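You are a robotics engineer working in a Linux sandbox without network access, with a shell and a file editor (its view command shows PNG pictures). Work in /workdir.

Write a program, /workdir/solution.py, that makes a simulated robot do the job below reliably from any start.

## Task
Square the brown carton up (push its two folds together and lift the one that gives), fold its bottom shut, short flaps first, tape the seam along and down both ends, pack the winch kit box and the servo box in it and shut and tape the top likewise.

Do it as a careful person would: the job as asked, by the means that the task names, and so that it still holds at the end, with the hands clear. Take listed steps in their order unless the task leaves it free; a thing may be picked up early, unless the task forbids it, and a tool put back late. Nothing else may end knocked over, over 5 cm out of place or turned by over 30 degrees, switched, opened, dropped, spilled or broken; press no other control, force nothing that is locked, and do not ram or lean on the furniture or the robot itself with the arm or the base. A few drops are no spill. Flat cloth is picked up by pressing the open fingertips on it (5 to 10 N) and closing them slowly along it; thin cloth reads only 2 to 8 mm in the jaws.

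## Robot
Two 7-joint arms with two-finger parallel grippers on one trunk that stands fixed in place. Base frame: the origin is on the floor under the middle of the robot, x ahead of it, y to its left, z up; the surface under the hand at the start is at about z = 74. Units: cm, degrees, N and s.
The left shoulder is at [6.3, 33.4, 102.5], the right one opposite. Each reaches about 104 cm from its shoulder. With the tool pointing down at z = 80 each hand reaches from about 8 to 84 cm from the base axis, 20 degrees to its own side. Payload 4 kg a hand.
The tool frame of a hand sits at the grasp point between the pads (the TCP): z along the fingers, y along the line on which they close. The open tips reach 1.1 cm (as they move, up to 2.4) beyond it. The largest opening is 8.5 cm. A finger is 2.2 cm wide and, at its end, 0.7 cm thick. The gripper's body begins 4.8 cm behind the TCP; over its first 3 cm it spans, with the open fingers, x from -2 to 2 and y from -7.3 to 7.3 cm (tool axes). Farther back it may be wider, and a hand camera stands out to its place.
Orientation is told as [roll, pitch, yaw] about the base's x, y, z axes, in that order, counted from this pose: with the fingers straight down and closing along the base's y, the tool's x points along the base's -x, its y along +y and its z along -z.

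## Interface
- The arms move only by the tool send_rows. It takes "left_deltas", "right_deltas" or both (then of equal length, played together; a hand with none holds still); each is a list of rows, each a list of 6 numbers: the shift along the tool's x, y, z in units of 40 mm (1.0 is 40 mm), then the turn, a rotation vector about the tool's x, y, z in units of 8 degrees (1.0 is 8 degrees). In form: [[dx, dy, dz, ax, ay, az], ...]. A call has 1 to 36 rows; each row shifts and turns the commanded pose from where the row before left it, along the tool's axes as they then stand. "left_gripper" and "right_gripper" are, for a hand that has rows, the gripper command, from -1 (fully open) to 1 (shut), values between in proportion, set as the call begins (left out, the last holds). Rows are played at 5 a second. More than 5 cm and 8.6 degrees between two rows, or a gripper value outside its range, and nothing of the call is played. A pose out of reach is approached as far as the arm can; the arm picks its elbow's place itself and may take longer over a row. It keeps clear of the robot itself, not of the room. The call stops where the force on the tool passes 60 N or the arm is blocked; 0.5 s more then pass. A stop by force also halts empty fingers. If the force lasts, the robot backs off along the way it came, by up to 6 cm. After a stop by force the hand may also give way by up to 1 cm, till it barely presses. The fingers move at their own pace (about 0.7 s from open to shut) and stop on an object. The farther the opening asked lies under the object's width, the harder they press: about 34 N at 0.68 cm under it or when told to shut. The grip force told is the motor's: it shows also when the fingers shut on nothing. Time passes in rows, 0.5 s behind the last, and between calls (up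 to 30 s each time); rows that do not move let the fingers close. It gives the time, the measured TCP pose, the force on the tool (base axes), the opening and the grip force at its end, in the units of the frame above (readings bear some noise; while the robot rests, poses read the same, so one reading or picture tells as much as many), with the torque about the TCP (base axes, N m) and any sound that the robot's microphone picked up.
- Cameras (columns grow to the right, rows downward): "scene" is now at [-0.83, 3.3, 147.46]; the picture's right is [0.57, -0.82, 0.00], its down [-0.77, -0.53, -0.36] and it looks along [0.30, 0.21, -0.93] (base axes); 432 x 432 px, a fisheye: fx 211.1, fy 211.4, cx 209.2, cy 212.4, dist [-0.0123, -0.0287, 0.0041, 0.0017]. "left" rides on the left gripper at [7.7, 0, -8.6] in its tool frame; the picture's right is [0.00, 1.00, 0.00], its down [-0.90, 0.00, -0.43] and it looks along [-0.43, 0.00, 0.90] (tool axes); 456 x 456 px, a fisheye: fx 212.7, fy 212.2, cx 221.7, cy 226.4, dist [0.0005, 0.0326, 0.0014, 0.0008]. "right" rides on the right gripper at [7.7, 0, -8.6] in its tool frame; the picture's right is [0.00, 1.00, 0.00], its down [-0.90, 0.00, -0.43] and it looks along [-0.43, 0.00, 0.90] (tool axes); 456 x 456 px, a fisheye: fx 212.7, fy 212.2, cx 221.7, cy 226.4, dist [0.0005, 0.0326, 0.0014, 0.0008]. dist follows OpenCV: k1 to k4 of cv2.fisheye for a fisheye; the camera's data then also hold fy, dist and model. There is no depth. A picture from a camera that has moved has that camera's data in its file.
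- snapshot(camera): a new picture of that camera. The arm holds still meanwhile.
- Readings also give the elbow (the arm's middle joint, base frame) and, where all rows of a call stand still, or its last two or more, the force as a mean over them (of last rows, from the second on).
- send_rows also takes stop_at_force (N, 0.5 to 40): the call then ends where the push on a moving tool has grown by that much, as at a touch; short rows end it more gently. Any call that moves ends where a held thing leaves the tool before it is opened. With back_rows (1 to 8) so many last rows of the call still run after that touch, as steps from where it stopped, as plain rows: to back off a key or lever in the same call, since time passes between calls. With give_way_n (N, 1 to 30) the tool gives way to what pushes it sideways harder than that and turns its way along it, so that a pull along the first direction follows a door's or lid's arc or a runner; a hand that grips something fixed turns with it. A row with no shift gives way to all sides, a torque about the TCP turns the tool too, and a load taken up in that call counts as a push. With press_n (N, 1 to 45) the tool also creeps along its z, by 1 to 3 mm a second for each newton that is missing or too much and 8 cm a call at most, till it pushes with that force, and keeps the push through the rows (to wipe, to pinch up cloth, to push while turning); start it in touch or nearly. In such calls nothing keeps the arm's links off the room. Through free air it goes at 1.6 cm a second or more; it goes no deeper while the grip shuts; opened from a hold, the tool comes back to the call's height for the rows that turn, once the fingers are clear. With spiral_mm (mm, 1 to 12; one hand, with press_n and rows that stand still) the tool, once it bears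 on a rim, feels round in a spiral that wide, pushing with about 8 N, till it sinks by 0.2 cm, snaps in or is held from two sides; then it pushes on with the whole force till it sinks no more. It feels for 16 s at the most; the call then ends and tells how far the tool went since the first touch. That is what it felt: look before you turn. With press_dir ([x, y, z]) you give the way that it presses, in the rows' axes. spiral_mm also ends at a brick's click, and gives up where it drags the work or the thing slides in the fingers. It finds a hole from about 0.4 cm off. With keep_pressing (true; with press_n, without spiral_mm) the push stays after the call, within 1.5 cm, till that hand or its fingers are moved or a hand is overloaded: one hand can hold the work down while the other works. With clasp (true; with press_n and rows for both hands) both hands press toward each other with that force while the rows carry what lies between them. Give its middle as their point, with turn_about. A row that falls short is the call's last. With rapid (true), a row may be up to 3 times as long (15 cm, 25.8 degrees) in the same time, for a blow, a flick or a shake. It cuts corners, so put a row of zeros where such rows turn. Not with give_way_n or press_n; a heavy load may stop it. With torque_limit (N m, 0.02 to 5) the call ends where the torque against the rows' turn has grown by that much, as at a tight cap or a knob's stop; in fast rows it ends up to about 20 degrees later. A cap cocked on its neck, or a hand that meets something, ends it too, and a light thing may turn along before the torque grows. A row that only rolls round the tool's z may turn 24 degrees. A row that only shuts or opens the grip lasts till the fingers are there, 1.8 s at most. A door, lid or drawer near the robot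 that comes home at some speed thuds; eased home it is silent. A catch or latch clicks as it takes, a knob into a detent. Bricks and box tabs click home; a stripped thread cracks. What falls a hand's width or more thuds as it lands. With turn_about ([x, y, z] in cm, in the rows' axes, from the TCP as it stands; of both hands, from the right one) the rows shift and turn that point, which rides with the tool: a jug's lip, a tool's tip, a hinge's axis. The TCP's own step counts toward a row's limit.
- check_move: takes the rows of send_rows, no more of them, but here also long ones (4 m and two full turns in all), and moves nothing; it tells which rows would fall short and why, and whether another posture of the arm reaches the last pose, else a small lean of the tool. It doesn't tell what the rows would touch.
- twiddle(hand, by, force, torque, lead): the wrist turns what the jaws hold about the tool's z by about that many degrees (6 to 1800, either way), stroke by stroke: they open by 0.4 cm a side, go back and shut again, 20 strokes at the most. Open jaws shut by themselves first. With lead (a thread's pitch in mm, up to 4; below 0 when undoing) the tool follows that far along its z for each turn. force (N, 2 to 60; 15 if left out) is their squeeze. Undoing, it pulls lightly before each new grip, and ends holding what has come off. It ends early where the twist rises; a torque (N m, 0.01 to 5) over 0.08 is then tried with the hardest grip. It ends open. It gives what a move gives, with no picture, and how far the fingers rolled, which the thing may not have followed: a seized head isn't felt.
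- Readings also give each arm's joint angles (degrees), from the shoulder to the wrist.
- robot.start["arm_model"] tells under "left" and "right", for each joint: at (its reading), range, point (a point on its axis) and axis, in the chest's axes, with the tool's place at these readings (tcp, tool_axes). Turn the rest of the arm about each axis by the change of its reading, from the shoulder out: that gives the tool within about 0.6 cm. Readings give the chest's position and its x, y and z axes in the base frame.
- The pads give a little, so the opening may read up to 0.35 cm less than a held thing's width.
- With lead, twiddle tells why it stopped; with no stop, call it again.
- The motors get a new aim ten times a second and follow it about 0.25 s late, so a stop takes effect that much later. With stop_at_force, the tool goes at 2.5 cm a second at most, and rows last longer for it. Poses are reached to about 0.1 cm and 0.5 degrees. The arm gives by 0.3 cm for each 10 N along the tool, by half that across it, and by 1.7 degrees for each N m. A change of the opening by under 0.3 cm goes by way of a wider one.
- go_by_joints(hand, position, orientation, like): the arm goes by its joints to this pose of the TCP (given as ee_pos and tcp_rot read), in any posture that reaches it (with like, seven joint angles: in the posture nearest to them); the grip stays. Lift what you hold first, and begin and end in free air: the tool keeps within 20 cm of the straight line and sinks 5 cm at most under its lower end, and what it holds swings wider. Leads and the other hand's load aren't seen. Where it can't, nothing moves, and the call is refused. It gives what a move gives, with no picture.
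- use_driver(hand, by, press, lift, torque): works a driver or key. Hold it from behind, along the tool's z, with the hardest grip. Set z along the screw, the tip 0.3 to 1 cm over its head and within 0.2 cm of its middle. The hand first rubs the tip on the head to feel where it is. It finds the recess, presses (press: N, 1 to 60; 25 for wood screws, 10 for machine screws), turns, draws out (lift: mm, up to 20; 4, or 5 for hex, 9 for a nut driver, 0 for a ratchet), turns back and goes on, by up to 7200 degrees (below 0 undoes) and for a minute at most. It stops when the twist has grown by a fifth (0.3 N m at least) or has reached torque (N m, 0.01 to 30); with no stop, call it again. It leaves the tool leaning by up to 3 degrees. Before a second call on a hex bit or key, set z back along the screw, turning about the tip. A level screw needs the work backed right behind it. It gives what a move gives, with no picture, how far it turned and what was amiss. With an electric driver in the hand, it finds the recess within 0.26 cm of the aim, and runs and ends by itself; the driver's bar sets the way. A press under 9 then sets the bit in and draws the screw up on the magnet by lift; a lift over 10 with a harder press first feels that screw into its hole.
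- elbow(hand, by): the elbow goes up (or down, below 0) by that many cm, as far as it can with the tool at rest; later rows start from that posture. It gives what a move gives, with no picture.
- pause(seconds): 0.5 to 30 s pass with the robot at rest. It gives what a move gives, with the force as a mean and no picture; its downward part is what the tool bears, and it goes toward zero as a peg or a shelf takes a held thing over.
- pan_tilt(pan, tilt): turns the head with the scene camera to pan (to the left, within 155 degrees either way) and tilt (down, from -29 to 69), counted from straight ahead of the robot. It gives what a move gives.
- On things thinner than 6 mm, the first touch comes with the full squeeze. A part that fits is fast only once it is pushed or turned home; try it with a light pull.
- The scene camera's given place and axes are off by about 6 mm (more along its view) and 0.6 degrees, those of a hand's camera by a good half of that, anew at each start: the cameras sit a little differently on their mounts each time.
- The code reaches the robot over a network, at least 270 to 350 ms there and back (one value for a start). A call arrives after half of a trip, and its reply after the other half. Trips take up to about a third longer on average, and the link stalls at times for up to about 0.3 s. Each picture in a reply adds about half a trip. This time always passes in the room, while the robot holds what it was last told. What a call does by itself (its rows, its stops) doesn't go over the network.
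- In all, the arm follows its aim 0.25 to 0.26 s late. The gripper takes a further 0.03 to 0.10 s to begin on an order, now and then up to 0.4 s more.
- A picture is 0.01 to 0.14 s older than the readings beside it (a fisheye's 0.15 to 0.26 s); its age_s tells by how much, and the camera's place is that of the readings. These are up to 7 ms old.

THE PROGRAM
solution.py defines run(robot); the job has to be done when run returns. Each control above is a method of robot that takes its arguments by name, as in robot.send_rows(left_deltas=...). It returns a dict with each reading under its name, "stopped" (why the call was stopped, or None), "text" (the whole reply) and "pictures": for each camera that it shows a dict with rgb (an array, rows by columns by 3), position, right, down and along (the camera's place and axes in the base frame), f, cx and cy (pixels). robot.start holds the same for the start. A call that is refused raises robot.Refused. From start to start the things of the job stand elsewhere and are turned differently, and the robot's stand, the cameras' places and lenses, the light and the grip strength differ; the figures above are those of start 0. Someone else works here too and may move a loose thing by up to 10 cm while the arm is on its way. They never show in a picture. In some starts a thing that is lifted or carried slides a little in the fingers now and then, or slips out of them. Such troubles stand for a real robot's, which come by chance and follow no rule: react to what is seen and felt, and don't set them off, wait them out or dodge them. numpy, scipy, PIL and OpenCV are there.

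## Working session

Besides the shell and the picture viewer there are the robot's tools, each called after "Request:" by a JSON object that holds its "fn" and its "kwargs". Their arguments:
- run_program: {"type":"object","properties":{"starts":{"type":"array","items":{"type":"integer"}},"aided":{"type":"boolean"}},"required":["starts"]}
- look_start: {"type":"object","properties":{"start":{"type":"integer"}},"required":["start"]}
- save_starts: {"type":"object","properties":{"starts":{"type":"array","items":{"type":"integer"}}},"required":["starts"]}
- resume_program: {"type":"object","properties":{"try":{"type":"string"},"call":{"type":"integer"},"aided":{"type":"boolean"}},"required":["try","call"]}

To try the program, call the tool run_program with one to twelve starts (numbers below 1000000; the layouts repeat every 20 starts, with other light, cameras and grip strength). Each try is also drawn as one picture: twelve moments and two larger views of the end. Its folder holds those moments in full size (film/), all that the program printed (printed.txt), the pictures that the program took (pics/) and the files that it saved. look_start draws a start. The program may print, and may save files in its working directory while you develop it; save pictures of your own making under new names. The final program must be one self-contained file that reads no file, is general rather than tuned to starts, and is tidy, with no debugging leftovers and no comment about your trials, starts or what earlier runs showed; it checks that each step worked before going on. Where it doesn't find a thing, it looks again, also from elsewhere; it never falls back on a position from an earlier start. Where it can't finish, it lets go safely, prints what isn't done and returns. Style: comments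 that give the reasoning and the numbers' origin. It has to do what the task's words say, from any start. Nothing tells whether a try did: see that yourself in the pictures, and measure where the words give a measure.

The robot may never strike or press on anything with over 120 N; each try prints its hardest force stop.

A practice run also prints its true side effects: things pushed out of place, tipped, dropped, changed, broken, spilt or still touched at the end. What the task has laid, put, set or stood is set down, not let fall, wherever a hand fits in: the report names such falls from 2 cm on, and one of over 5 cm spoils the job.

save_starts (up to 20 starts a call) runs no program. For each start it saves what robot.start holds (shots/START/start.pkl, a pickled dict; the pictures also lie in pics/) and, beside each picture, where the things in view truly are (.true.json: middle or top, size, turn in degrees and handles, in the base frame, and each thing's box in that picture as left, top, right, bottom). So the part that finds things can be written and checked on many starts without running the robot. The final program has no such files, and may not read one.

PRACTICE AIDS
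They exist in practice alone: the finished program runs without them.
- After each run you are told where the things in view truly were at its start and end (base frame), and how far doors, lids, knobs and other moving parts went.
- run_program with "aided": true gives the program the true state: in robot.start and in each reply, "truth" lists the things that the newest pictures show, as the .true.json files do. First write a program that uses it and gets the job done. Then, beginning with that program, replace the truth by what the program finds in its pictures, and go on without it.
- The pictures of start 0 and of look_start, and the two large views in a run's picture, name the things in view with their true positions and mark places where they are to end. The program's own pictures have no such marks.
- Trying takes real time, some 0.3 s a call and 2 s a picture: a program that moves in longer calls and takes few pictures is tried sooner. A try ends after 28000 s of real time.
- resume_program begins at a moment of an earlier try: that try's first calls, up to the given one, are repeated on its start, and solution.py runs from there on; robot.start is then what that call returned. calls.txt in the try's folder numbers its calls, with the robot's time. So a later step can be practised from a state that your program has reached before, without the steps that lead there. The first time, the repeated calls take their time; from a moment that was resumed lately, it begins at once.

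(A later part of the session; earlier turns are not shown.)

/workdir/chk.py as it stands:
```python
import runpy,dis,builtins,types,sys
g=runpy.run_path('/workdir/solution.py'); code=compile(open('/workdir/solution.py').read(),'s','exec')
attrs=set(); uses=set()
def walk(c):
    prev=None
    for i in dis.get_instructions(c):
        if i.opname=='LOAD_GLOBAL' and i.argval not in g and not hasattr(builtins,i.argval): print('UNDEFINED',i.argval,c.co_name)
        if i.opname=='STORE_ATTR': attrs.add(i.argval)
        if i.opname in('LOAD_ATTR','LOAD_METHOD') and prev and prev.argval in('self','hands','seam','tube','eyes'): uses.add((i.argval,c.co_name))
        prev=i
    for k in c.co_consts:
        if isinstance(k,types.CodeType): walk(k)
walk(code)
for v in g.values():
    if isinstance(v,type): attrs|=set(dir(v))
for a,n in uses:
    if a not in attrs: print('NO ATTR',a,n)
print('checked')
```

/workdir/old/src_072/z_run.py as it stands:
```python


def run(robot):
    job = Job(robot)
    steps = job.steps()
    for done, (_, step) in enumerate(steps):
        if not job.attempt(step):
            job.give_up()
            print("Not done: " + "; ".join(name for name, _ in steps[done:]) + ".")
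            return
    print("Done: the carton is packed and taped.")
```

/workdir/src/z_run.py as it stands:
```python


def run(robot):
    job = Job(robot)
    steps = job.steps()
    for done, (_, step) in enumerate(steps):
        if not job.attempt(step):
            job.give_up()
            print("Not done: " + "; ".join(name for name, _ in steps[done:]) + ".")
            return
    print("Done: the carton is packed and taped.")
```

Request:
{"fn": "resume_program", "kwargs": {"try": "073_start46", "call": 197, "aided": true}}

```text
start 46: the program ran to its end; ended at 454 s after 13 calls; force stops 0; side effects: tape gun is still touched; picture: runs/077_start46/film.png
truly, at the start (base frame, cm): brown carton middle [51.9, -14.1, 74.2], turned -110.0 degrees; winch kit box middle [40.1, 3.4, 76.2], turned -172.0 degrees; brown carton inside top [47.7, -12.6, 81.8], turned -110.0 degrees; servo box middle [41.7, 13.4, 75.8], turned 92.0 degrees; brown carton back top flap middle [55.1, -31.3, 75.1], turned to 0.0 degrees (shut 90.0, open 0.0); brown carton back wall middle [46.8, -28.2, 75.1], turned to 178.0 degrees (shut 90.0, open 0.0); brown carton back bottom flap middle [38.4, -25.2, 75.1], turned to 0.0 degrees (shut 90.0, open 0.0); brown carton front top flap middle [60.2, -17.2, 74.2], turned to 0.0 degrees (shut 90.0, open 0.0); red tape gun middle [47.4, -53.1, 76.9], turned 0.0 degrees; brown carton left top flap middle [61.1, -13.7, 74.8], turned to 0.0 degrees (shut 90.0, open 0.0); brown carton left wall middle [53.1, -10.8, 74.8], turned to 2.0 degrees (shut 90.0, open 0.0); carton leaflet middle [83.2, -34.8, 87.3], turned -97.0 degrees; brown carton front bottom flap middle [43.5, -11.1, 74.2], turned to 0.0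 degrees (shut 90.0, open 0.0); brown carton left bottom flap middle [45.1, -8.0, 74.8], turned to 0.0 degrees (shut 90.0, open 0.0); teal club t-shirt middle [80.1, 18.2, 77.8]
truly, at the end (base frame, cm): brown carton middle [45.9, -21.8, 86.6], turned 6.0 degrees; winch kit box middle [52.7, 20.0, 76.2], turned -173.0 degrees; brown carton inside top [45.1, -14.2, 91.1], turned 6.0 degrees; servo box middle [40.0, 17.8, 75.8], turned 93.0 degrees; red tape gun middle [53.3, -41.3, 88.8], turned -34.0 degrees; brown carton front top flap middle [45.8, -21.8, 77.8], turned to 1.0 degrees (shut 90.0, open 0.0); brown carton front bottom flap middle [45.5, -18.0, 91.7], turned to 90.3 degrees (shut 90.0, open 0.0); brown carton left bottom flap middle [37.8, -15.0, 91.0], turned to 94.6 degrees (shut 90.0, open 0.0); brown carton back bottom flap middle [44.8, -10.3, 91.7], turned to 90.3 degrees (shut 90.0, open 0.0); brown carton back wall middle [44.4, -6.5, 86.6], turned to 90.5 degrees (shut 90.0, open 0.0); brown carton left wall middle [34.0, -15.3, 86.6], turned to 89.5 degrees (shut 90.0, open 0.0); brown carton left top flap middle [34.0, -15.3, 78.2], turned to 0.0 degrees (shut 90.0, open 0.0); brown carton back top flap middle [44.4, -6.6, 77.8], turned to 0.5 degrees (shut 90.0, open 0.0); carton leaflet middle [83.2, -34.8, 87.3], turned -97.0 degrees
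truly, parts that move: brown carton back top flap turns from 90 (shut) to 0 (open) degrees: 0 at the start, 0 to 1.7 on the way, 0.5 at the end; brown carton back wall turns from 90 (shut) to 0 (open) degrees: 178 at the start, 45 to 178 on the way, 90.5 at the end; brown carton back bottom flap turns from 90 (shut) to 0 (open) degrees: 0 at the start, 0 to 90.4 on the way, 90.3 at the end; brown carton front top flap turns from 90 (shut) to 0 (open) degrees: 0 at the start, 0 to 2.1 on the way, 1 at the end; brown carton left top flap turns from 90 (shut) to 0 (open) degrees: 0 at the start, 0 to 0 on the way, 0 at the end; brown carton left wall turns from 90 (shut) to 0 (open) degrees: 2 at the start, 2 to 135 on the way, 89.5 at the end; brown carton front bottom flap turns from 90 (shut) to 0 (open) degrees: 0 at the start, -0.2 to 90.4 on the way, 90.3 at the end; brown carton left bottom flap turns from 90 (shut) to 0 (open) degrees: 0 at the start, 0 to 172 on the way, 94.6 at the end
```

```bash
cd /workdir; cat runs/077*/log.txt | cut -c1-200
```

```text
T start centre [ 0.83 -0.06  0.04] handle [0.78 0.04 0.31] tilt 88 T [0.13, 0.31, 0.04] grip 29.7
  #2 444s send2  R[48.6,-38.4,112.4] F[0.2,0.4,-3.4] g2.22 q[-69,62,-50,90,-50,92,-4] 
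T 0 centre [ 0.87 -0.08  0.09] handle [0.83 0.01 0.37] tilt 85 T [0.11, 0.31, 0.03] grip 30.0
  #4 446s send2  R[48.3,-38.3,107.8] F[-0.5,-0.4,-3.5] g2.22 q[-68,64,-47,88,-44,92,1] 
T 2 centre [ 0.81  0.   -0.05] handle [ 0.71 -0.01  0.24] tilt 82 T [0.14, 0.3, 0.01] grip 29.6
  #6 448s send2  R[48.2,-38.3,103.1] F[0.9,0.8,-4.3] g2.22 q[-66,66,-45,86,-39,91,5] 
T 4 centre [ 0.82 -0.03 -0.04] handle [0.79 0.02 0.3 ] tilt 79 T [0.12, 0.27, -0.02] grip 30.0
  #8 450s send2  R[48.1,-38.4,98.2] F[0.2,0.2,-4.5] g2.22 q[-64,68,-43,84,-34,90,10] 
T 6 centre [ 0.8  -0.    0.05] handle [0.74 0.01 0.31] tilt 76 T [0.15, 0.31, -0.03] grip 29.2
  #10 451s send2  R[48.0,-38.7,93.4] F[-0.4,-0.1,-3.7] g2.22 q[-63,70,-41,82,-29,88,14] 
T 8 centre [ 0.81 -0.05  0.04] handle [ 0.76 -0.03  0.3 ] tilt 72 T [0.12, 0.33, -0.03] grip 29.9
  #12 453s send2  R[47.8,-38.7,89.5] F[0.0,0.3,-4.1] g2.22 q[-63,75,-40,81,-26,86,16] 
T 10 centre [ 0.83 -0.04 -0.02] handle [ 0.79 -0.02  0.25] tilt 72 T [0.13, 0.3, 0.0] grip 29.3
```

```bash
cd /workdir && ls && ls src && wc -l src/p*.py && awk 'length>100' src/p*.py | head && cat fin.sh && grep -n "def put_gun_back" -A70 src/p*.py
```

```text
bd.sh
chk.py
crop.py
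dev
dg.sh
dry.py
endv.py
fin.sh
last.sh
lg.py
lg.sh
mk.sh
mont.py
old
pics
rs.py
runs
sheet.py
shots
smoke.py
solution.py
src
start0
tmp
verr.py
vt.py
zoomv.py
hook.py
p0_head.py
p1_arm.py
p2_hands.py
p3_things.py
p4_vision.py
p5_moves.py
p6_job.py
x_break.py
x_cam.py
x_drop.py
x_job.py
x_survey.py
x_swing.py
z_run.py
  122 src/p0_head.py
   98 src/p1_arm.py
  165 src/p2_hands.py
  139 src/p3_things.py
  329 src/p4_vision.py
  171 src/p5_moves.py
  892 src/p6_job.py
 1916 total
#!/bin/bash
cd /workdir; cat src/p[0-9]*.py src/z_run.py | grep -v '#DEV' > solution.py && python3 chk.py; wc -l solution.py
src/p6_job.py:579:    def put_gun_back(self):
src/p6_job.py-580-        hands = self.hands
src/p6_job.py-581-        flat, *rolled, hanging = raising(self.gun_home, self.bench)
src/p6_job.py-582-        here = held_gun(hands.pose(RIGHT))
src/p6_job.py-583-        if np.linalg.norm((here.p - self.carton.point())[:2]) < 22:
src/p6_job.py-584-            top = self.over_seam().p[2]
src/p6_job.py-585-            self.steer([Pose(at_height(pose.p, top), pose.R) for pose in (here, hanging)])
src/p6_job.py-586-        self.steer([shifted(rolled[-1], 8 * Z), shifted(rolled[-1], 4 * Z)])
src/p6_job.py-587-        self.steer(rolled[-1:], 0.5, stop_at_force=4)
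src/p6_job.py-588-        self.steer(rolled[::-1] + [flat], 2, 4)
src/p6_job.py-589-        hands.loaded.discard(RIGHT)
src/p6_job.py-590-        self.gun = self.gun_home
src/p6_job.py-591-        hands.jaws({RIGHT: 5.5})
src/p6_job.py-592-        self.withdraw({RIGHT: 5 * Z}, 22)
src/p6_job.py-593-
src/p6_job.py-594-    # ---- a dropped tape gun
src/p6_job.py-595-
src/p6_job.py-596-    def find_fallen_gun(self):
src/p6_job.py-597-        sight = self.overview()
src/p6_job.py-598-        spot = sight.patch(fallen_gun(True))
src/p6_job.py-599-        for aside in (-9, 9):
src/p6_job.py-600-            self.hands.reach({RIGHT: [from_above(spot.point(-4, aside, 32), -X)]})
src/p6_job.py-601-            sight.views.append(self.eyes.view(RIGHT))
src/p6_job.py-602-        return sight.gun_at_rest()
src/p6_job.py-603-
src/p6_job.py-604-    def come_down(self, plans, gap):
src/p6_job.py-605-        """Lowers the right hand to the start of the plan that suits it best; gives the rest."""
src/p6_job.py-606-        hands = self.hands
src/p6_job.py-607-        above, first, *rest = max(([shifted(plan[0], 14 * Z)] + plan for plan in plans),
src/p6_job.py-608-                                  key=lambda poses: hands.lasting(RIGHT, poses)[0])
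src/p6_job.py-609-        hands.reach({RIGHT: [above, first, *rest]}, {RIGHT: gap})
src/p6_job.py-610-        hands.move({RIGHT: shifted(first, 6 * Z)})
src/p6_job.py-611-        if hands.move({RIGHT: first}, step=0.5, stop_at_force=5):
src/p6_job.py-612-            raise Trouble("a finger met the tape gun")
src/p6_job.py-613-        return rest
src/p6_job.py-614-
src/p6_job.py-615-    def take_home(self, path, gap):
src/p6_job.py-616-        """Carries the gun along the path and lets go wherever it comes to bear at the end."""
src/p6_job.py-617-        def finish():
src/p6_job.py-618-            hands.move({RIGHT: path[nearest(path[:-1], hands.pose(RIGHT)):-1]}, step=2.5, turn=6)
src/p6_job.py-619-            self.set_down(RIGHT, path[-1], gap, math.inf)
src/p6_job.py-620-            self.withdraw({RIGHT: -9 * path[-1].R[:, 2]}, 22)
src/p6_job.py-621-
src/p6_job.py-622-        hands, self.put_back = self.hands, finish
src/p6_job.py-623-        finish()
src/p6_job.py-624-
src/p6_job.py-625-    def swing_gun_home(self, gun):
src/p6_job.py-626-        """A flat gun, held by its tail, swings between the pads. So it can be stood on its head,
src/p6_job.py-627-        carried hanging and laid down with its plate below. It swings about the very fingertips:
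src/p6_job.py-628-        they have to be on the handle's middle line, or it rolls out."""
src/p6_job.py-629-        home, yaw = self.gun_home, heading_of(gun.R[:, 0])
src/p6_job.py-630-        turn = wrap(home.yaw - yaw + (180 if gun.R[2, 2] < 0 else 0))
src/p6_job.py-631-        up = tail_arc(gun.p + gun.R @ TAIL, yaw)
src/p6_job.py-632-        down = tail_arc(home.point(*TAIL) + 0.5 * Z, home.yaw)[::-1]
src/p6_job.py-633-        up, down = up + [up[-1] + 6 * Z], [down[0] + 6 * Z] + down[:-3] + down[-1:]
src/p6_job.py-634-
src/p6_job.py-635-        def plan(sign):
src/p6_job.py-636-            # Leaning at first, the pads' friction tips the head to the side where it is to lie.
src/p6_job.py-637-            axes = [from_above(point, sign * heading(yaw)).R for point in up]
src/p6_job.py-638-            axes += [frame(home.along * sin(lean) - Z * cos(lean), sign * heading(yaw + turn))
src/p6_job.py-639-                     for lean in np.linspace(40, -10, len(down))]
src/p6_job.py-640-            return [putting(point, R, 2.0 * Z) for point, R in zip(up + down, axes)]
src/p6_job.py-641-
src/p6_job.py-642-        path = self.come_down(map(plan, (1, -1)), 5.5)
src/p6_job.py-643-        # Some 12 N carry its 4.4 N, and leave it hanging within 20 degrees of plumb.
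src/p6_job.py-644-        self.grip(RIGHT, (HANDLE - 0.2, HANDLE + 1.3), "tape gun", HANDLE - 0.36)
src/p6_job.py-645-        self.take_home(path, 5.5)
src/p6_job.py-646-
src/p6_job.py-647-    def carry_gun_home(self, gun):
src/p6_job.py-648-        """A gun on edge balances across its roll. It is turned well away from the carton and set
src/p6_job.py-649-        down leaning by 45 degrees, twice what it takes to settle on its plate."""
```

```bash
cd /workdir && cat src/p0_head.py src/p1_arm.py src/p2_hands.py
```

```text
"""Erect a flat carton, tape its bottom, pack two boxes in it and tape its top.

Units are cm, degrees and N; places are in the robot's base frame.
"""
import itertools
import math
from collections import namedtuple
from contextlib import suppress

import cv2
import numpy as np
from scipy.optimize import minimize
from scipy.spatial.transform import Rotation

X, Y, Z = np.eye(3)
LEFT, RIGHT = BOTH = ("left", "right")
SIDE = {LEFT: 1.0, RIGHT: -1.0}
TABLE = 74.0
TRIES = 7                             # at each step, before the job is given up

Pose = namedtuple("Pose", "p R")


class Trouble(Exception):
    """A step did not go as planned; the caller may clear the hands and try again."""


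# ------------------------------------------------------------------ geometry

def vec(*parts):
    return np.array(parts, float)


def unit(v):
    return np.asarray(v, float) / np.linalg.norm(v)


def sin(deg):
    return math.sin(math.radians(deg))


def cos(deg):
    return math.cos(math.radians(deg))


def wrap(deg, period=360.0):
    return (deg + period / 2) % period - period / 2


def heading(deg):
    """The level direction that is turned by deg from straight ahead."""
    return vec(cos(deg), sin(deg), 0)


def heading_of(way):
    return math.degrees(math.atan2(way[1], way[0]))


def at_height(p, z):
    return vec(p[0], p[1], z)


def rot(axis, deg):
    x, y, z = axis
    c, s = cos(deg), sin(deg)
    k = 1 - c
    return np.array([[c + x * x * k, x * y * k - z * s, x * z * k + y * s],
                     [y * x * k + z * s, c + y * y * k, y * z * k - x * s],
                     [z * x * k - y * s, z * y * k + x * s, c + z * z * k]])


def turn_of(R):
    """Rotation vector of R, in degrees."""
    v = vec(R[2, 1] - R[1, 2], R[0, 2] - R[2, 0], R[1, 0] - R[0, 1]) / 2
    s, c = np.linalg.norm(v), (np.trace(R) - 1) / 2
    if s < 1e-4:
        return np.degrees(v) if c > 0 else Rotation.from_matrix(R).as_rotvec(degrees=True)
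    return v / s * math.degrees(math.atan2(s, c))


def frame(z, x):
    """Tool axes with the fingers along z and the camera's side as near to x as can be."""
    z = unit(z)
    x = unit(x - z * (x @ z))
    return np.column_stack([x, np.cross(z, x), z])


def leaning(inward, deg):
    """Tool axes with the fingers pointing down and by deg inward, the camera outside."""
    return frame(inward * sin(deg) - Z * cos(deg), -inward * cos(deg) - Z * sin(deg))


def shifted(pose, by):
    return Pose(pose.p + by, pose.R)


def between(a, b, step=4.0, turn=7.5, pivot=np.zeros(3)):
    """Poses from a (left out) to b; the point pivot (tool axes) goes in a straight line."""
    twist = turn_of(a.R.T @ b.R)
    angle = np.linalg.norm(twist)
    start, end = a.p + a.R @ pivot, b.p + b.R @ pivot
    way = np.linalg.norm(end - start) + math.radians(angle) * np.linalg.norm(pivot)
    count = max(1, math.ceil(way / step - 1e-6), math.ceil(angle / turn - 1e-6))
    poses = []
    for u in np.arange(1, count + 1) / count:
        R = a.R @ rot(twist / angle, angle * u) if angle > 1e-6 else b.R
        poses.append(Pose(start + (end - start) * u - R @ pivot, R))
    return poses


def through(*poses, **pace):
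    return [pose for a, b in zip(poses, poses[1:]) for pose in between(a, b, **pace)]


def apart(a, b):
    """How far two poses differ; 2.5 degrees count like 1 cm."""
    return np.linalg.norm(a.p - b.p) + np.linalg.norm(turn_of(a.R.T @ b.R)) / 2.5


def nearest(path, pose):
    return int(np.argmin([apart(step, pose) for step in path]))


# ---------------------------------------------------------------- kinematics

class Arm:
    """One arm's kinematics, used to choose a posture that lasts through a whole step."""

    def __init__(self, start, hand):
        model, chest = start["arm_model"][hand], np.array(start["chest position"])
        self.side = SIDE[hand]
        self.zero = np.array(model["at"])
        self.low, self.high = np.array(model["range"]).T
        self.points = np.array(model["point"]) + chest
        self.axes = np.array([unit(axis) for axis in model["axis"]])
        tool_x, _, tool_z = np.array(model["tool_axes"])
        self.tool = Pose(np.array(model["tcp"]) + chest, frame(tool_z, tool_x))

    def forward(self, q):
        """The tool's pose, and a point and the direction of each joint's axis."""
        R, shift = np.eye(3), np.zeros(3)
        points, axes = np.empty((7, 3)), np.empty((7, 3))
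        for i, angle in enumerate(q - self.zero):
            points[i], axes[i] = R @ self.points[i] + shift, R @ self.axes[i]
            R = R @ rot(self.axes[i], angle)
            shift = points[i] - R @ self.points[i]
        return Pose(R @ self.tool.p + shift, R @ self.tool.R), points, axes

    def solve(self, pose, q, rounds=12):
        """Least joint motion from q to the pose, which is how the robot follows rows.

        Gives the angles, the joint points and the Jacobian, or None if out of reach.
        """
        for _ in range(rounds):
            tool, points, axes = self.forward(q)
            # Lengths count in units of the hand's 30 cm, to weigh like angles.
            error = np.r_[(pose.p - tool.p) / 30, np.radians(turn_of(pose.R @ tool.R.T))]
            J = np.vstack([np.cross(axes, tool.p - points).T / 30, axes.T])
            size = np.linalg.norm(error)
            if size < 3e-3:
                return q, points, J
            step = J.T @ np.linalg.solve(J @ J.T + 1e-3 * np.eye(6), error)
            q = q + np.degrees(step) * min(1.0, 0.5 / size)
        return None

    def margin(self, q):
        return min(np.min(q - self.low), np.min(self.high - q))

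    def postures(self, pose):
        """Postures at the pose, with the elbow swung round step by step."""
        seeds = (vec(0, 35, swing, 90, 0, 70, 0) for swing in (0, -60, 60))
        first = next(filter(None, (self.solve(pose, q, 60) for q in seeds)), None)
        found = [first[0]] if first else []
        for way in (1, -1) if first else ():
            q, _, J = first
            idle = np.linalg.svd(J)[2][-1] * way
            for _ in range(22):
                result = self.solve(pose, q + 14 * idle)
                if not result or result[1][3, 2] < TABLE + 20:
                    break
                q, _, J = result
                new = np.linalg.svd(J)[2][-1]
                idle = new if new @ idle > 0 else -new
                found.append(q)
        # Half turns of the joints on both sides of a hinge mirror that hinge's angle.
        found = [q if q[1] > 0 else q * [1, -1, 1, 1, 1, 1, 1] + [180, 0, 180, 0, 0, 0, 0]
                 for q in found]
        found = [q if q[5] > 0 else q * [1, 1, 1, 1, 1, -1, 1] + [0, 0, 0, 0, 180, 0, 180]
                 for q in found]
        return [q for q in map(wrap, found) if self.margin(q) > 1]

    def elbow_room(self, elbow):
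        """The elbow stays up, clear of the head and of the other arm. The left one also stays
        within the robot's own width, for a wall may stand on that side. Scaled like degrees."""
        ahead, out, up = elbow * [1, self.side, 1]
        return min(1.5 * (up - 95), 1.5 * (out - 8), 2 * ahead + 10,
                   4 * (44 - out) if self.side > 0 else math.inf)

    def merit(self, q, path):
        """How well a posture lasts along a path; about the least joint margin in degrees."""
        worst = 25.0
        for pose in path:
            result = self.solve(pose, q)
            if not result:
                return -math.inf
            q, points, _ = result
            worst = min(worst, self.margin(q), self.elbow_room(points[3]))
        return worst

    def plan(self, path, now, as_is):
        """The best merit and its posture at the path's start; None where rows do as well."""
        def worth(q):
            # On the way there all joints turn evenly, and the elbow bulges out.
            way = min(self.elbow_room(self.forward(step)[1][3])
                      for step in np.linspace(now, q, 7)[1:])
            return min(self.merit(q, path), 2 * way + 10) - 0.012 * np.abs(q - now).sum()
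        best = max(self.postures(path[0]), key=worth, default=None)
        if best is None or worth(best) <= as_is + 2:
            return as_is, None
        return self.merit(best, path), best

# -------------------------------------------------------------------- motion

DOWN = np.diag([-1.0, 1.0, -1.0])     # tool axes at roll, pitch and yaw 0
OPEN, SHUT = 8.5, 0.0


def tip_length(gap):
    """How far the fingertips reach beyond the TCP; they swing back as they open."""
    return float(np.interp(gap, [0, 3, 5, 7, 8.5], [2.4, 2.3, 2.05, 1.6, 1.1]))


def putting(point, R, part):
    """The pose with axes R that puts a part of the hand (tool axes) at the point."""
    return Pose(point - R @ part, R)


class Hands:
    """Moves the hands along poses in the base frame and keeps the newest readings."""

    def __init__(self, robot):
        self.robot = robot
        self.reading = robot.start
        self.arm = {hand: Arm(robot.start, hand) for hand in BOTH}
        self.aim = {hand: self.pose(hand) for hand in BOTH}
        self.loaded = set()           # hands that hold something
        self.heard = []

    def pose(self, hand):
        angles = self.reading[hand + "_tcp_rot"]
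        return Pose(vec(*self.reading[hand + "_ee_pos"]),
                    Rotation.from_euler("xyz", angles, degrees=True).as_matrix() @ DOWN)

    def force(self, hand):
        return vec(*self.reading[hand + "_wrist_force"])

    def gap(self, hand):
        return self.reading[hand + "_finger_gap"]

    def joints(self, hand):
        return vec(*self.reading[hand + "_joint angles"])

    def call(self, name, keep=(), **arguments):
        """Calls the robot. Hands not named in keep take their next rows from where they are."""
        try:
            self.reading = getattr(self.robot, name)(**arguments)
        except self.robot.Refused as refusal:
            raise Trouble(f"{name} was refused: {refusal}") from None
        for hand in BOTH:
            if hand not in keep or self.reading["stopped"]:
                self.aim[hand] = self.pose(hand)
        self.heard += [line for line in self.reading["text"].splitlines() if "heard" in line]
        return self.reading["stopped"]

    def count(self, sound):
        return sum(line.count(sound) for line in self.heard)

    def at_rest(self, hand):
        """Once a push is off, the hand is where it aims."""
        self.aim[hand] = self.pose(hand)

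    def rows(self, hand, path):
        poses = [self.aim[hand]] + path
        return [np.r_[a.R.T @ (b.p - a.p) / 4, turn_of(a.R.T @ b.R) / 8].tolist()
                for a, b in zip(poses, poses[1:])]

    def play(self, paths, gaps=None, **options):
        """Plays a path for one hand or both. Tells whether a wanted touch ended it."""
        count = max(map(len, paths.values()))
        paths = {hand: path + path[-1:] * (count - len(path)) for hand, path in paths.items()}
        feeling = "press_n" in options
        arguments = {hand + "_deltas": self.rows(hand, path[:36]) for hand, path in paths.items()}
        for hand, gap in (gaps or {}).items():
            arguments[hand + "_gripper"] = 1 - 2 * gap / OPEN
        stopped = self.call("send_rows", keep=() if feeling else paths, **arguments, **options)
        # Whatever is carried here is over 2 cm thick.
        emptied = {hand for hand in self.loaded if self.gap(hand) < 1.2}
        if emptied:
            self.loaded -= emptied
            raise Trouble("the load slipped out of the hand")
        if stopped and "left the tool" in stopped:
            # Fingers that come off a surface give this stop too. Only shutting tells of a loss.
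            for hand in [hand for hand in self.loaded if hand + " hand" in stopped]:
                self.jaws({hand: SHUT})
            return self.play({hand: self.rest_of(hand, path) for hand, path in paths.items()},
                             gaps, **options)
        if stopped:
            if "stop_at_force" in options:
                return True
            raise Trouble(stopped)
        for hand, path in paths.items() if not feeling else ():
            self.aim[hand] = path[:36][-1]
            miss = np.linalg.norm(self.pose(hand).p - self.aim[hand].p)
            # Unloaded, the hand is where it aims, so the sum of the rows cannot drift.
            if miss > 2.5 or hand not in self.loaded and np.linalg.norm(self.force(hand)) < 2.5:
                self.aim[hand] = self.pose(hand)
            if miss > 2.5:
                raise Trouble(f"the {hand} hand fell {miss:.0f} cm short")
        if count > 36:
            return self.play({hand: path[36:] for hand, path in paths.items()}, **options)
        return False

    def follow(self, paths, **options):
        """Makes the steps of these paths from wherever pressing has taken each hand."""
        for first in range(0, len(next(iter(paths.values()))) - 1, 36):
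            self.aim.update({hand: path[first] for hand, path in paths.items()})
            self.play({hand: path[first + 1:first + 37] for hand, path in paths.items()}, **options)
            if any(apart(paths[hand][:first + 37][-1], self.pose(hand)) > 6 for hand in paths):
                raise Trouble("the hands have strayed from their way")

    def rest_of(self, hand, path):
        here = self.aim[hand]
        index = nearest(path, here)
        return between(here, path[index]) + path[index + 1:]

    def move(self, goals, gaps=None, step=4.0, turn=7.5, **options):
        """Moves each hand straight to its goal, or through its list of goals."""
        paths = {hand: through(self.aim[hand], *(goal if isinstance(goal, list) else [goal]),
                               step=step, turn=turn) for hand, goal in goals.items()}
        return self.play(paths, gaps, **options)

    def shift(self, shifts, **options):
        return self.move({hand: shifted(self.aim[hand], by) for hand, by in shifts.items()},
                         **options)

    def jaws(self, gaps):
        self.play({hand: [self.aim[hand]] for hand in gaps}, gaps)

    def press(self, hand, path, direction, force, **options):
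        """Follows the path while pushing along direction (base axes) with that force."""
        self.play({hand: path}, press_n=force,
                  press_dir=(self.aim[hand].R.T @ direction).tolist(), **options)

    def lasting(self, hand, poses):
        """How well the present posture lasts through these poses, and the best posture for them."""
        arm, now = self.arm[hand], self.joints(hand)
        path = poses[:1] + through(*poses, step=9, turn=18)
        as_is = arm.merit(now, between(self.aim[hand], poses[0], 9, 18) + path)
        # 12 degrees of margin cover what the robot's own choice of elbow adds.
        return (as_is, None) if as_is >= 12 else arm.plan(path, now, as_is)

    def reach(self, plans, gaps=None):
        """Takes each hand to the first of its poses, in a posture that lasts through the rest.

        Rows are preferred: they go straight, while a move by the joints swings out.
        """
        for hand, poses in plans.items():
            merit, posture = self.lasting(hand, poses)
            if merit == -math.inf:
                raise Trouble(f"the {hand} hand cannot reach {np.round(poses[0].p)}")
            if posture is not None:
                angles = Rotation.from_matrix(poses[0].R @ DOWN).as_euler("xyz", degrees=True)
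                stopped = self.call("go_by_joints", hand=hand, position=poses[0].p.tolist(),
                                    orientation=angles.tolist(), like=posture.tolist())
                if stopped:
                    raise Trouble(stopped)
        self.move({hand: poses[0] for hand, poses in plans.items()}, gaps)

    def reaches(self, hand, path):
        reply = self.robot.check_move(**{hand + "_deltas": self.rows(hand, path)})
        return "(row" not in reply["text"]      # it names each row that falls short

    def picture(self, camera):
        return self.robot.snapshot(camera=camera)["pictures"][camera]
```

```bash
cd /workdir && cat src/p3_things.py src/p5_moves.py
```

```text
# ---------------------------------------------------------------- the things

# Colour classes of a pixel. HIDDEN is the robot itself or outside the picture.
HIDDEN, PLAIN, BRIGHT, SHADE, DARK, BROWN, RED, GREEN, BLUE, TEAL = range(10)


def evidence(votes):
    """What a pixel of each class says for a part being there; -1 unless votes names it."""
    table = np.full(10, -1.0, np.float32)
    for colour, vote in {HIDDEN: 0, **votes}.items():
        table[colour] = vote
    return table


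def block(x, y, z):
    """The corners of a block that spans these three ranges."""
    return np.array(list(itertools.product(x, y, z)), float)


class Place(namedtuple("Place", "x y yaw")):
    """Where a thing stands on the table, and the heading of its own x axis."""

    @property
    def along(self):
        return heading(self.yaw)

    @property
    def across(self):
        return heading(self.yaw + 90)

    def point(self, along=0.0, across=0.0, up=0.0):
        return vec(self.x, self.y, TABLE + up) + self.along * along + self.across * across

    def turned_near(self, yaw):
        """The same place for a thing that looks alike after half a turn."""
        return self._replace(yaw=yaw + wrap(self.yaw - yaw, 180))

    def distance(self, other):
        return math.hypot(self.x - other.x, self.y - other.y)


# parts: (evidence, pieces) pairs; a later part covers an earlier one. A piece is convex and given
# by its corners in the thing's own axes, with z from the table up. patch: the height and the
# width of its colour's patch, where a search sets out from. period: the turn that leaves it alike.
Shape = namedtuple("Shape", "name parts colour patch period glossy")

# The carton, measured between the middles of its 0.35 cm card.
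LENGTH, WIDTH, DEPTH, FLAP, CARD = 22.3, 15.35, 10.1, 7.5, 0.35
CARD_EVIDENCE = evidence({BROWN: 1, DARK: 0, BRIGHT: -0.6, RED: 0, GREEN: 0, BLUE: 0})
TUBE = DEPTH / 2 + FLAP               # half its length with the flaps straight out


def carton_shape(pieces, height):
    return Shape("carton", [(CARD_EVIDENCE, pieces)], BROWN, (height, 20), 180, False)


def flat_carton():
    """Its x axis runs from fold to fold."""
    half = (LENGTH + WIDTH) / 2 - CARD
    return carton_shape([block((-half, half), (-TUBE, TUBE), (0, 0.9))], 0.9)


def lying_carton(corner=90.0):
    """A tube on a long wall, x across that wall; corner is its inner angle at the +x edge."""
    lean = vec(-cos(corner), 0, sin(corner)) * WIDTH
    low = [vec(s * LENGTH / 2, 0, CARD / 2) for s in (1, -1)]
    ring = [low[0], low[0] + lean, low[1] + lean, low[1]]
    return carton_shape([np.array([a - Y * TUBE, a + Y * TUBE, b + Y * TUBE, b - Y * TUBE])
                         for a, b in zip(ring, ring[1:] + ring[:1])], WIDTH / 2)


def rim_height(on_flaps):
    """Height over the table of the top of a standing carton's walls."""
    return DEPTH + (FLAP if on_flaps else CARD)


def standing_carton(on_flaps, short=0.0, long=0.0):
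    """x along the seam; the upper flaps are folded inward by short and long degrees."""
    rim, faces = rim_height(on_flaps), []
    for out, half, side, fold in ((X, LENGTH / 2, Y * WIDTH / 2, short),
                                  (Y, WIDTH / 2, X * LENGTH / 2, long)):
        for sign in (1, -1):
            foot = sign * out * (half + CARD / 2)
            hinge = foot + Z * rim
            tip = hinge + FLAP * (Z * cos(fold) - sign * out * sin(fold))
            faces += [np.array([a - side, a + side, b + side, b - side])
                      for a, b in ((foot, hinge), (hinge, tip))]
    return carton_shape(faces, rim / 2 + 2)


def box_shape(name, colour, length, width, height):
    """A coloured box; a white strip takes up a third of its top. Its gloss may glare."""
    body = block((-length / 2, length / 2), (-width / 2, width / 2), (0, height))
    strip = block((-length / 2, length / 2), (-width / 2, -width / 6), (height, height))
    return Shape(name, [(evidence({colour: 1, DARK: 0.5, SHADE: 0, BRIGHT: -0.1, TEAL: 0}), [body]),
                        (evidence({BRIGHT: 0.5, PLAIN: -0.1, SHADE: -0.5}), [strip])],
                 colour, (0.7 * height, width), 360, True)


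Box = namedtuple("Box", "length width height shape")
WINCH = Box(12.0, 5.5, 4.4, box_shape("winch kit box", GREEN, 12.0, 5.5, 4.4))
SERVO = Box(7.5, 5.0, 3.6, box_shape("servo box", BLUE, 7.5, 5.0, 3.6))

# The tape gun lies on its side plate: x from the handle to the roller, measured from its middle.
ROLL, ROLL_RADIUS = vec(3.65, 0.9, 2.9), 5.4


def gun_axes(yaw, slope=0.0, roll=0.0):
    """It points down by slope; a roll of 90 degrees stands it upright, roller below."""
    return rot(Z, yaw) @ rot(Y, slope) @ rot(X, roll)


def disc(radius, z):
    """A circle about the axis of the roll of tape."""
    return np.array([at_height(ROLL, z) + radius * heading(a) for a in range(0, 360, 20)])


HANDLE_PART = (evidence({RED: 1, DARK: 0, BRIGHT: -0.5, BROWN: -0.5}),
               [block((-15.35, -2.6), (-2.8, -0.6), (1.4, 4.4))])
HUB_PART = (evidence({RED: 1, DARK: 0, BRIGHT: -0.3}), [disc(3.8, 5.5)])
GUN = Shape("tape gun", [HANDLE_PART, HUB_PART], RED, (4.5, 16), 360, False)


def fallen_gun(hub_shows):
    """The gun seen from its hub's or its plate's side. Its tape is about as brown as card,
    so it counts for less than the red parts."""
    roll = (0.5 * evidence({BROWN: 0.4, DARK: 0, RED: -0.5}),
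            [np.vstack([disc(ROLL_RADIUS, 0.5), disc(ROLL_RADIUS, 5.3)])])
    corners = np.array([[-3.5, -3, 0], [14.5, -6.4, 0], [15, -4.4, 0], [5, 2.4, 0], [-3.5, 2.4, 0]])
    plate = (evidence(dict.fromkeys(range(10), 0.0) | {RED: -1}), [corners])
    face = [HUB_PART] if hub_shows else [(HUB_PART[0], [disc(3.8, 0.4)]), plate]
    return GUN._replace(parts=[roll, HANDLE_PART, *face], patch=(5, 8))


# How it can come to rest: the height of its handle's middle, its slope and its roll.
HANDLE_MIDDLE = vec(-9.0, -1.7, 2.9)
GUN_RESTS = ((2.9, 0, 0), (2.9, 0, 180), (4.2, -17, -90), (12.8, 23, -90), (2.4, -7, 90))


# ------------------------------------------------- poses at the carton and gun

TIP = vec(0, 0, 2.4)                  # the end of the shut fingers, in tool axes
TIP_EDGE = vec(-1.1, 0, 2.4)          # its edge on the side away from the camera
FOLD = 18.5                           # from the flat carton's middle to a fold
LEG = 4.9                             # the tape runs half-way down each end, as the leaflet shows
SEAM_YAW = 6.0                        # the hand with the gun then passes inside its own shoulder


def outward(place, hand, walls):
    """The way from the carton's middle to this hand's one of its long or short walls."""
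    way = place.across if walls == "long" else place.along
    return way if way[1] * SIDE[hand] > 0 else -way


def flap_pose(hinge, inward, angle, radius, lean, clear=0.0):
    """Shut fingertips on the outside of a flap that is folded inward by angle."""
    along, out = Z * cos(angle) + inward * sin(angle), Z * sin(angle) - inward * cos(angle)
    R = leaning(inward, lean)
    return putting(hinge + along * radius + out * (CARD / 2 + clear + 1.1 * abs(R[:, 0] @ out)),
                   R, TIP)


class Opening:
    """Both hands' poses while the flat tube opens and its short walls rise by an angle.

    way runs from the fold that gives to the backed one. The backing finger draws the tube
    9 cm along as it opens, so that its middle stays where it is.
    """

    GAP, LEAN = 4.5, 25.0

    def __init__(self, fold, way):
        self.fold, self.way = fold, way

    @staticmethod
    def drawn(angle):
        return float(np.interp(angle, [20, 110], [0, 9]))

    def foot(self, angle):
        return self.fold - self.way * self.drawn(angle)

    def clearing(self):
        """The backing hand's way out from under the overhanging wall."""
        return [shifted(self.backing(112), 4 * self.way + 1.5 * Z),
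                putting(self.fold + 6 * self.way + 14 * Z, leaning(-self.way, 25), TIP)]

    def backing(self, angle):
        """Leaning by 5 degrees, the finger touches the lower layer only and leaves the upper one
        free to rise; later it leans out of the overhanging wall's way."""
        lean = np.interp(angle, [70, 110], [5, 40])
        out = np.interp(angle, [45, 90, 115], [0, 0.35, 1])
        up = np.interp(angle, [0, 30], [-0.04, 0.1]) + 2.2 * sin(lean)
        point = self.foot(angle) + self.way * out + Z * up
        return putting(point, leaning(-self.way, lean), TIP_EDGE)

    def lifting(self, angle):
        """Half-open fingers astride the rising fold: the outer one pushes the short wall and the
        inner one bears on the top wall, so the fold cannot slip out from between them."""
        way = self.way
        crease = (self.foot(angle) - 22 * way + Z * CARD / 2
                  + WIDTH * (Z * sin(angle) - way * cos(angle)))
        below, slope = self.GAP * sin(self.LEAN) - CARD / 2, max(angle, 90 - self.LEAN)
        pad_end = crease - Z * below + way * (below * cos(slope) - CARD / 2) / sin(slope)
        # Short of square, a push on the top wall would lock the tube; beyond, it opens it.
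        play = np.interp(angle, [85, 112], [0.5, -0.15])
        R = frame(way * sin(self.LEAN) - Z * cos(self.LEAN), X - way * way[0])
        outer = -np.sign(R[:, 1] @ way) * self.GAP / 2
        return putting(pad_end + play * Z, R, vec(0, outer, tip_length(self.GAP)))


CLASP_GAP = 5.0                       # wide enough for the two tips to steady the carton
LEVEL_CLASP = {LEFT: (180, 15), RIGHT: (0, 0)}    # the roll and sway that suit each wrist


def clasp_pose(middle, axis, hand, half, roll, sway):
    """Half-open fingertips on a wall; the camera is rolled about axis from straight up.

    Both tips stay on the wall however the hand slants about its y. It slants so that the wrist
    rises over what lies on the table, and sways forward, away from its own shoulder.
    """
    out = axis * SIDE[hand]
    R = rot(axis, roll) @ frame(-out, Z)
    slant = np.clip((35 * Z + sway * np.cross(axis, Z)) @ R[:, 0], -36, 36)
    return putting(middle + out * (half + 1.1 * abs(sin(slant))), R @ rot(Y, -slant),
                   Z * tip_length(CLASP_GAP))


# The gun is held at the head of its handle, as near to its roller as can be. Leaning over the
# roll, the pads lie aslant and grip a longer piece of the handle; beyond 30 degrees the camera
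# would touch the hub. All in the gun's own axes.
GRASP = vec(-5.0, -1.7, 3.5)
GRIP = DOWN @ rot(Y, 30) @ rot(Z, 180)
ROLLER, ROLLER_RADIUS = vec(14.1, -5.05, 2.9), 1.2
HELD_ROLLER = GRIP.T @ (ROLLER - GRASP)
HANDLE = 2.2


def holding(gun):
    """The hand's pose for a pose of the gun, which is that of its roller."""
    return putting(gun.p, gun.R @ GRIP, HELD_ROLLER)


def held_gun(hand):
    return Pose(hand.p + hand.R @ HELD_ROLLER, hand.R @ GRIP.T)


def raising(gun, bench):
    """Poses of the gun from lying flat to hanging on edge, to the right of the carton.

    Lifted flat, its weight would twist it between the pads with 0.3 N m, more than a weak grip
    bears. So its head stays on the table while it is drawn round, to bring the wrist within
    reach, and rolled on edge.
    """
    flat = gun.point(*ROLLER)
    foot = vec(min(flat[0], bench.x + 16), bench.y - 35, TABLE)
    poses = [Pose(flat, gun_axes(gun.yaw))]
    for slope, roll in ((2, 0), (6, 18), (11, 36), (16, 54), (20, 70)):
        R = gun_axes(-36, slope, roll)
        lean = vec(R[2, 2], math.hypot(R[0, 2], R[1, 2]))
        # It bears on the corner of its side plate first, then on the roller's rim.
        poses.append(Pose(foot + (max(lean @ (2.9, 0.5), lean @ (2.4, 1.2)) - 0.1) * Z, R))
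    return poses + [Pose(foot + vec(-3, 4, 26), gun_axes(-36, 45, 85))]


TAIL, TAIL_TO_HEAD = vec(-12.8, -1.7, 2.9), 28.1
SHOULDER = vec(6.3, -33.4, 102.5)


def from_above(point, camera_side):
    """The right hand pointing down at a point; far out it leans, to reach."""
    out = (point - SHOULDER) * [1, 1, 0]
    lean = np.interp(np.linalg.norm(out), [50, 80], [0, 35])
    return Pose(point, frame(unit(out) * sin(lean) - Z * cos(lean), camera_side))


def tail_arc(tail, yaw):
    """The tail's way up from where it lies till the gun stands on its head."""
    first = math.degrees(math.asin(np.clip((tail[2] - TABLE) / TAIL_TO_HEAD, 0.1, 0.9)))
    arc = [TAIL_TO_HEAD * (Z * sin(a) - heading(yaw) * cos(a)) for a in np.linspace(first, 90, 15)]
    return [tail + point - arc[0] for point in arc]


class Seam:
    """Poses of the upright gun at a shut carton; s runs along the seam, away from the robot."""

    def __init__(self, place, top):
        self.yaw, self.middle = place.yaw, place.point(up=top)
        self.along, self.across = place.along, place.across
        self.slid = 0.0               # how far the gun has slid forward in the fingers

    def pose(self, s, up, slope):
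        R = gun_axes(self.yaw, slope, 90)
        return Pose(self.middle + self.along * s + Z * up - self.slid * R[:, 0], R)

    def where(self, gun):
        """The roller's s and its height over the carton's top."""
        roller = gun.p + self.slid * gun.R[:, 0] - self.middle
        return roller @ self.along, roller[2]


def outline(place, half_along, half_across):
    return np.array([place.point(a * half_along, b * half_across)[:2]
                     for a, b in ((1, 1), (1, -1), (-1, -1), (-1, 1))], np.float32)


def glide(start, goal, count):
    """Places from start to goal, both included."""
    return [Place(*place) for place in np.linspace(start, goal, count)]
```

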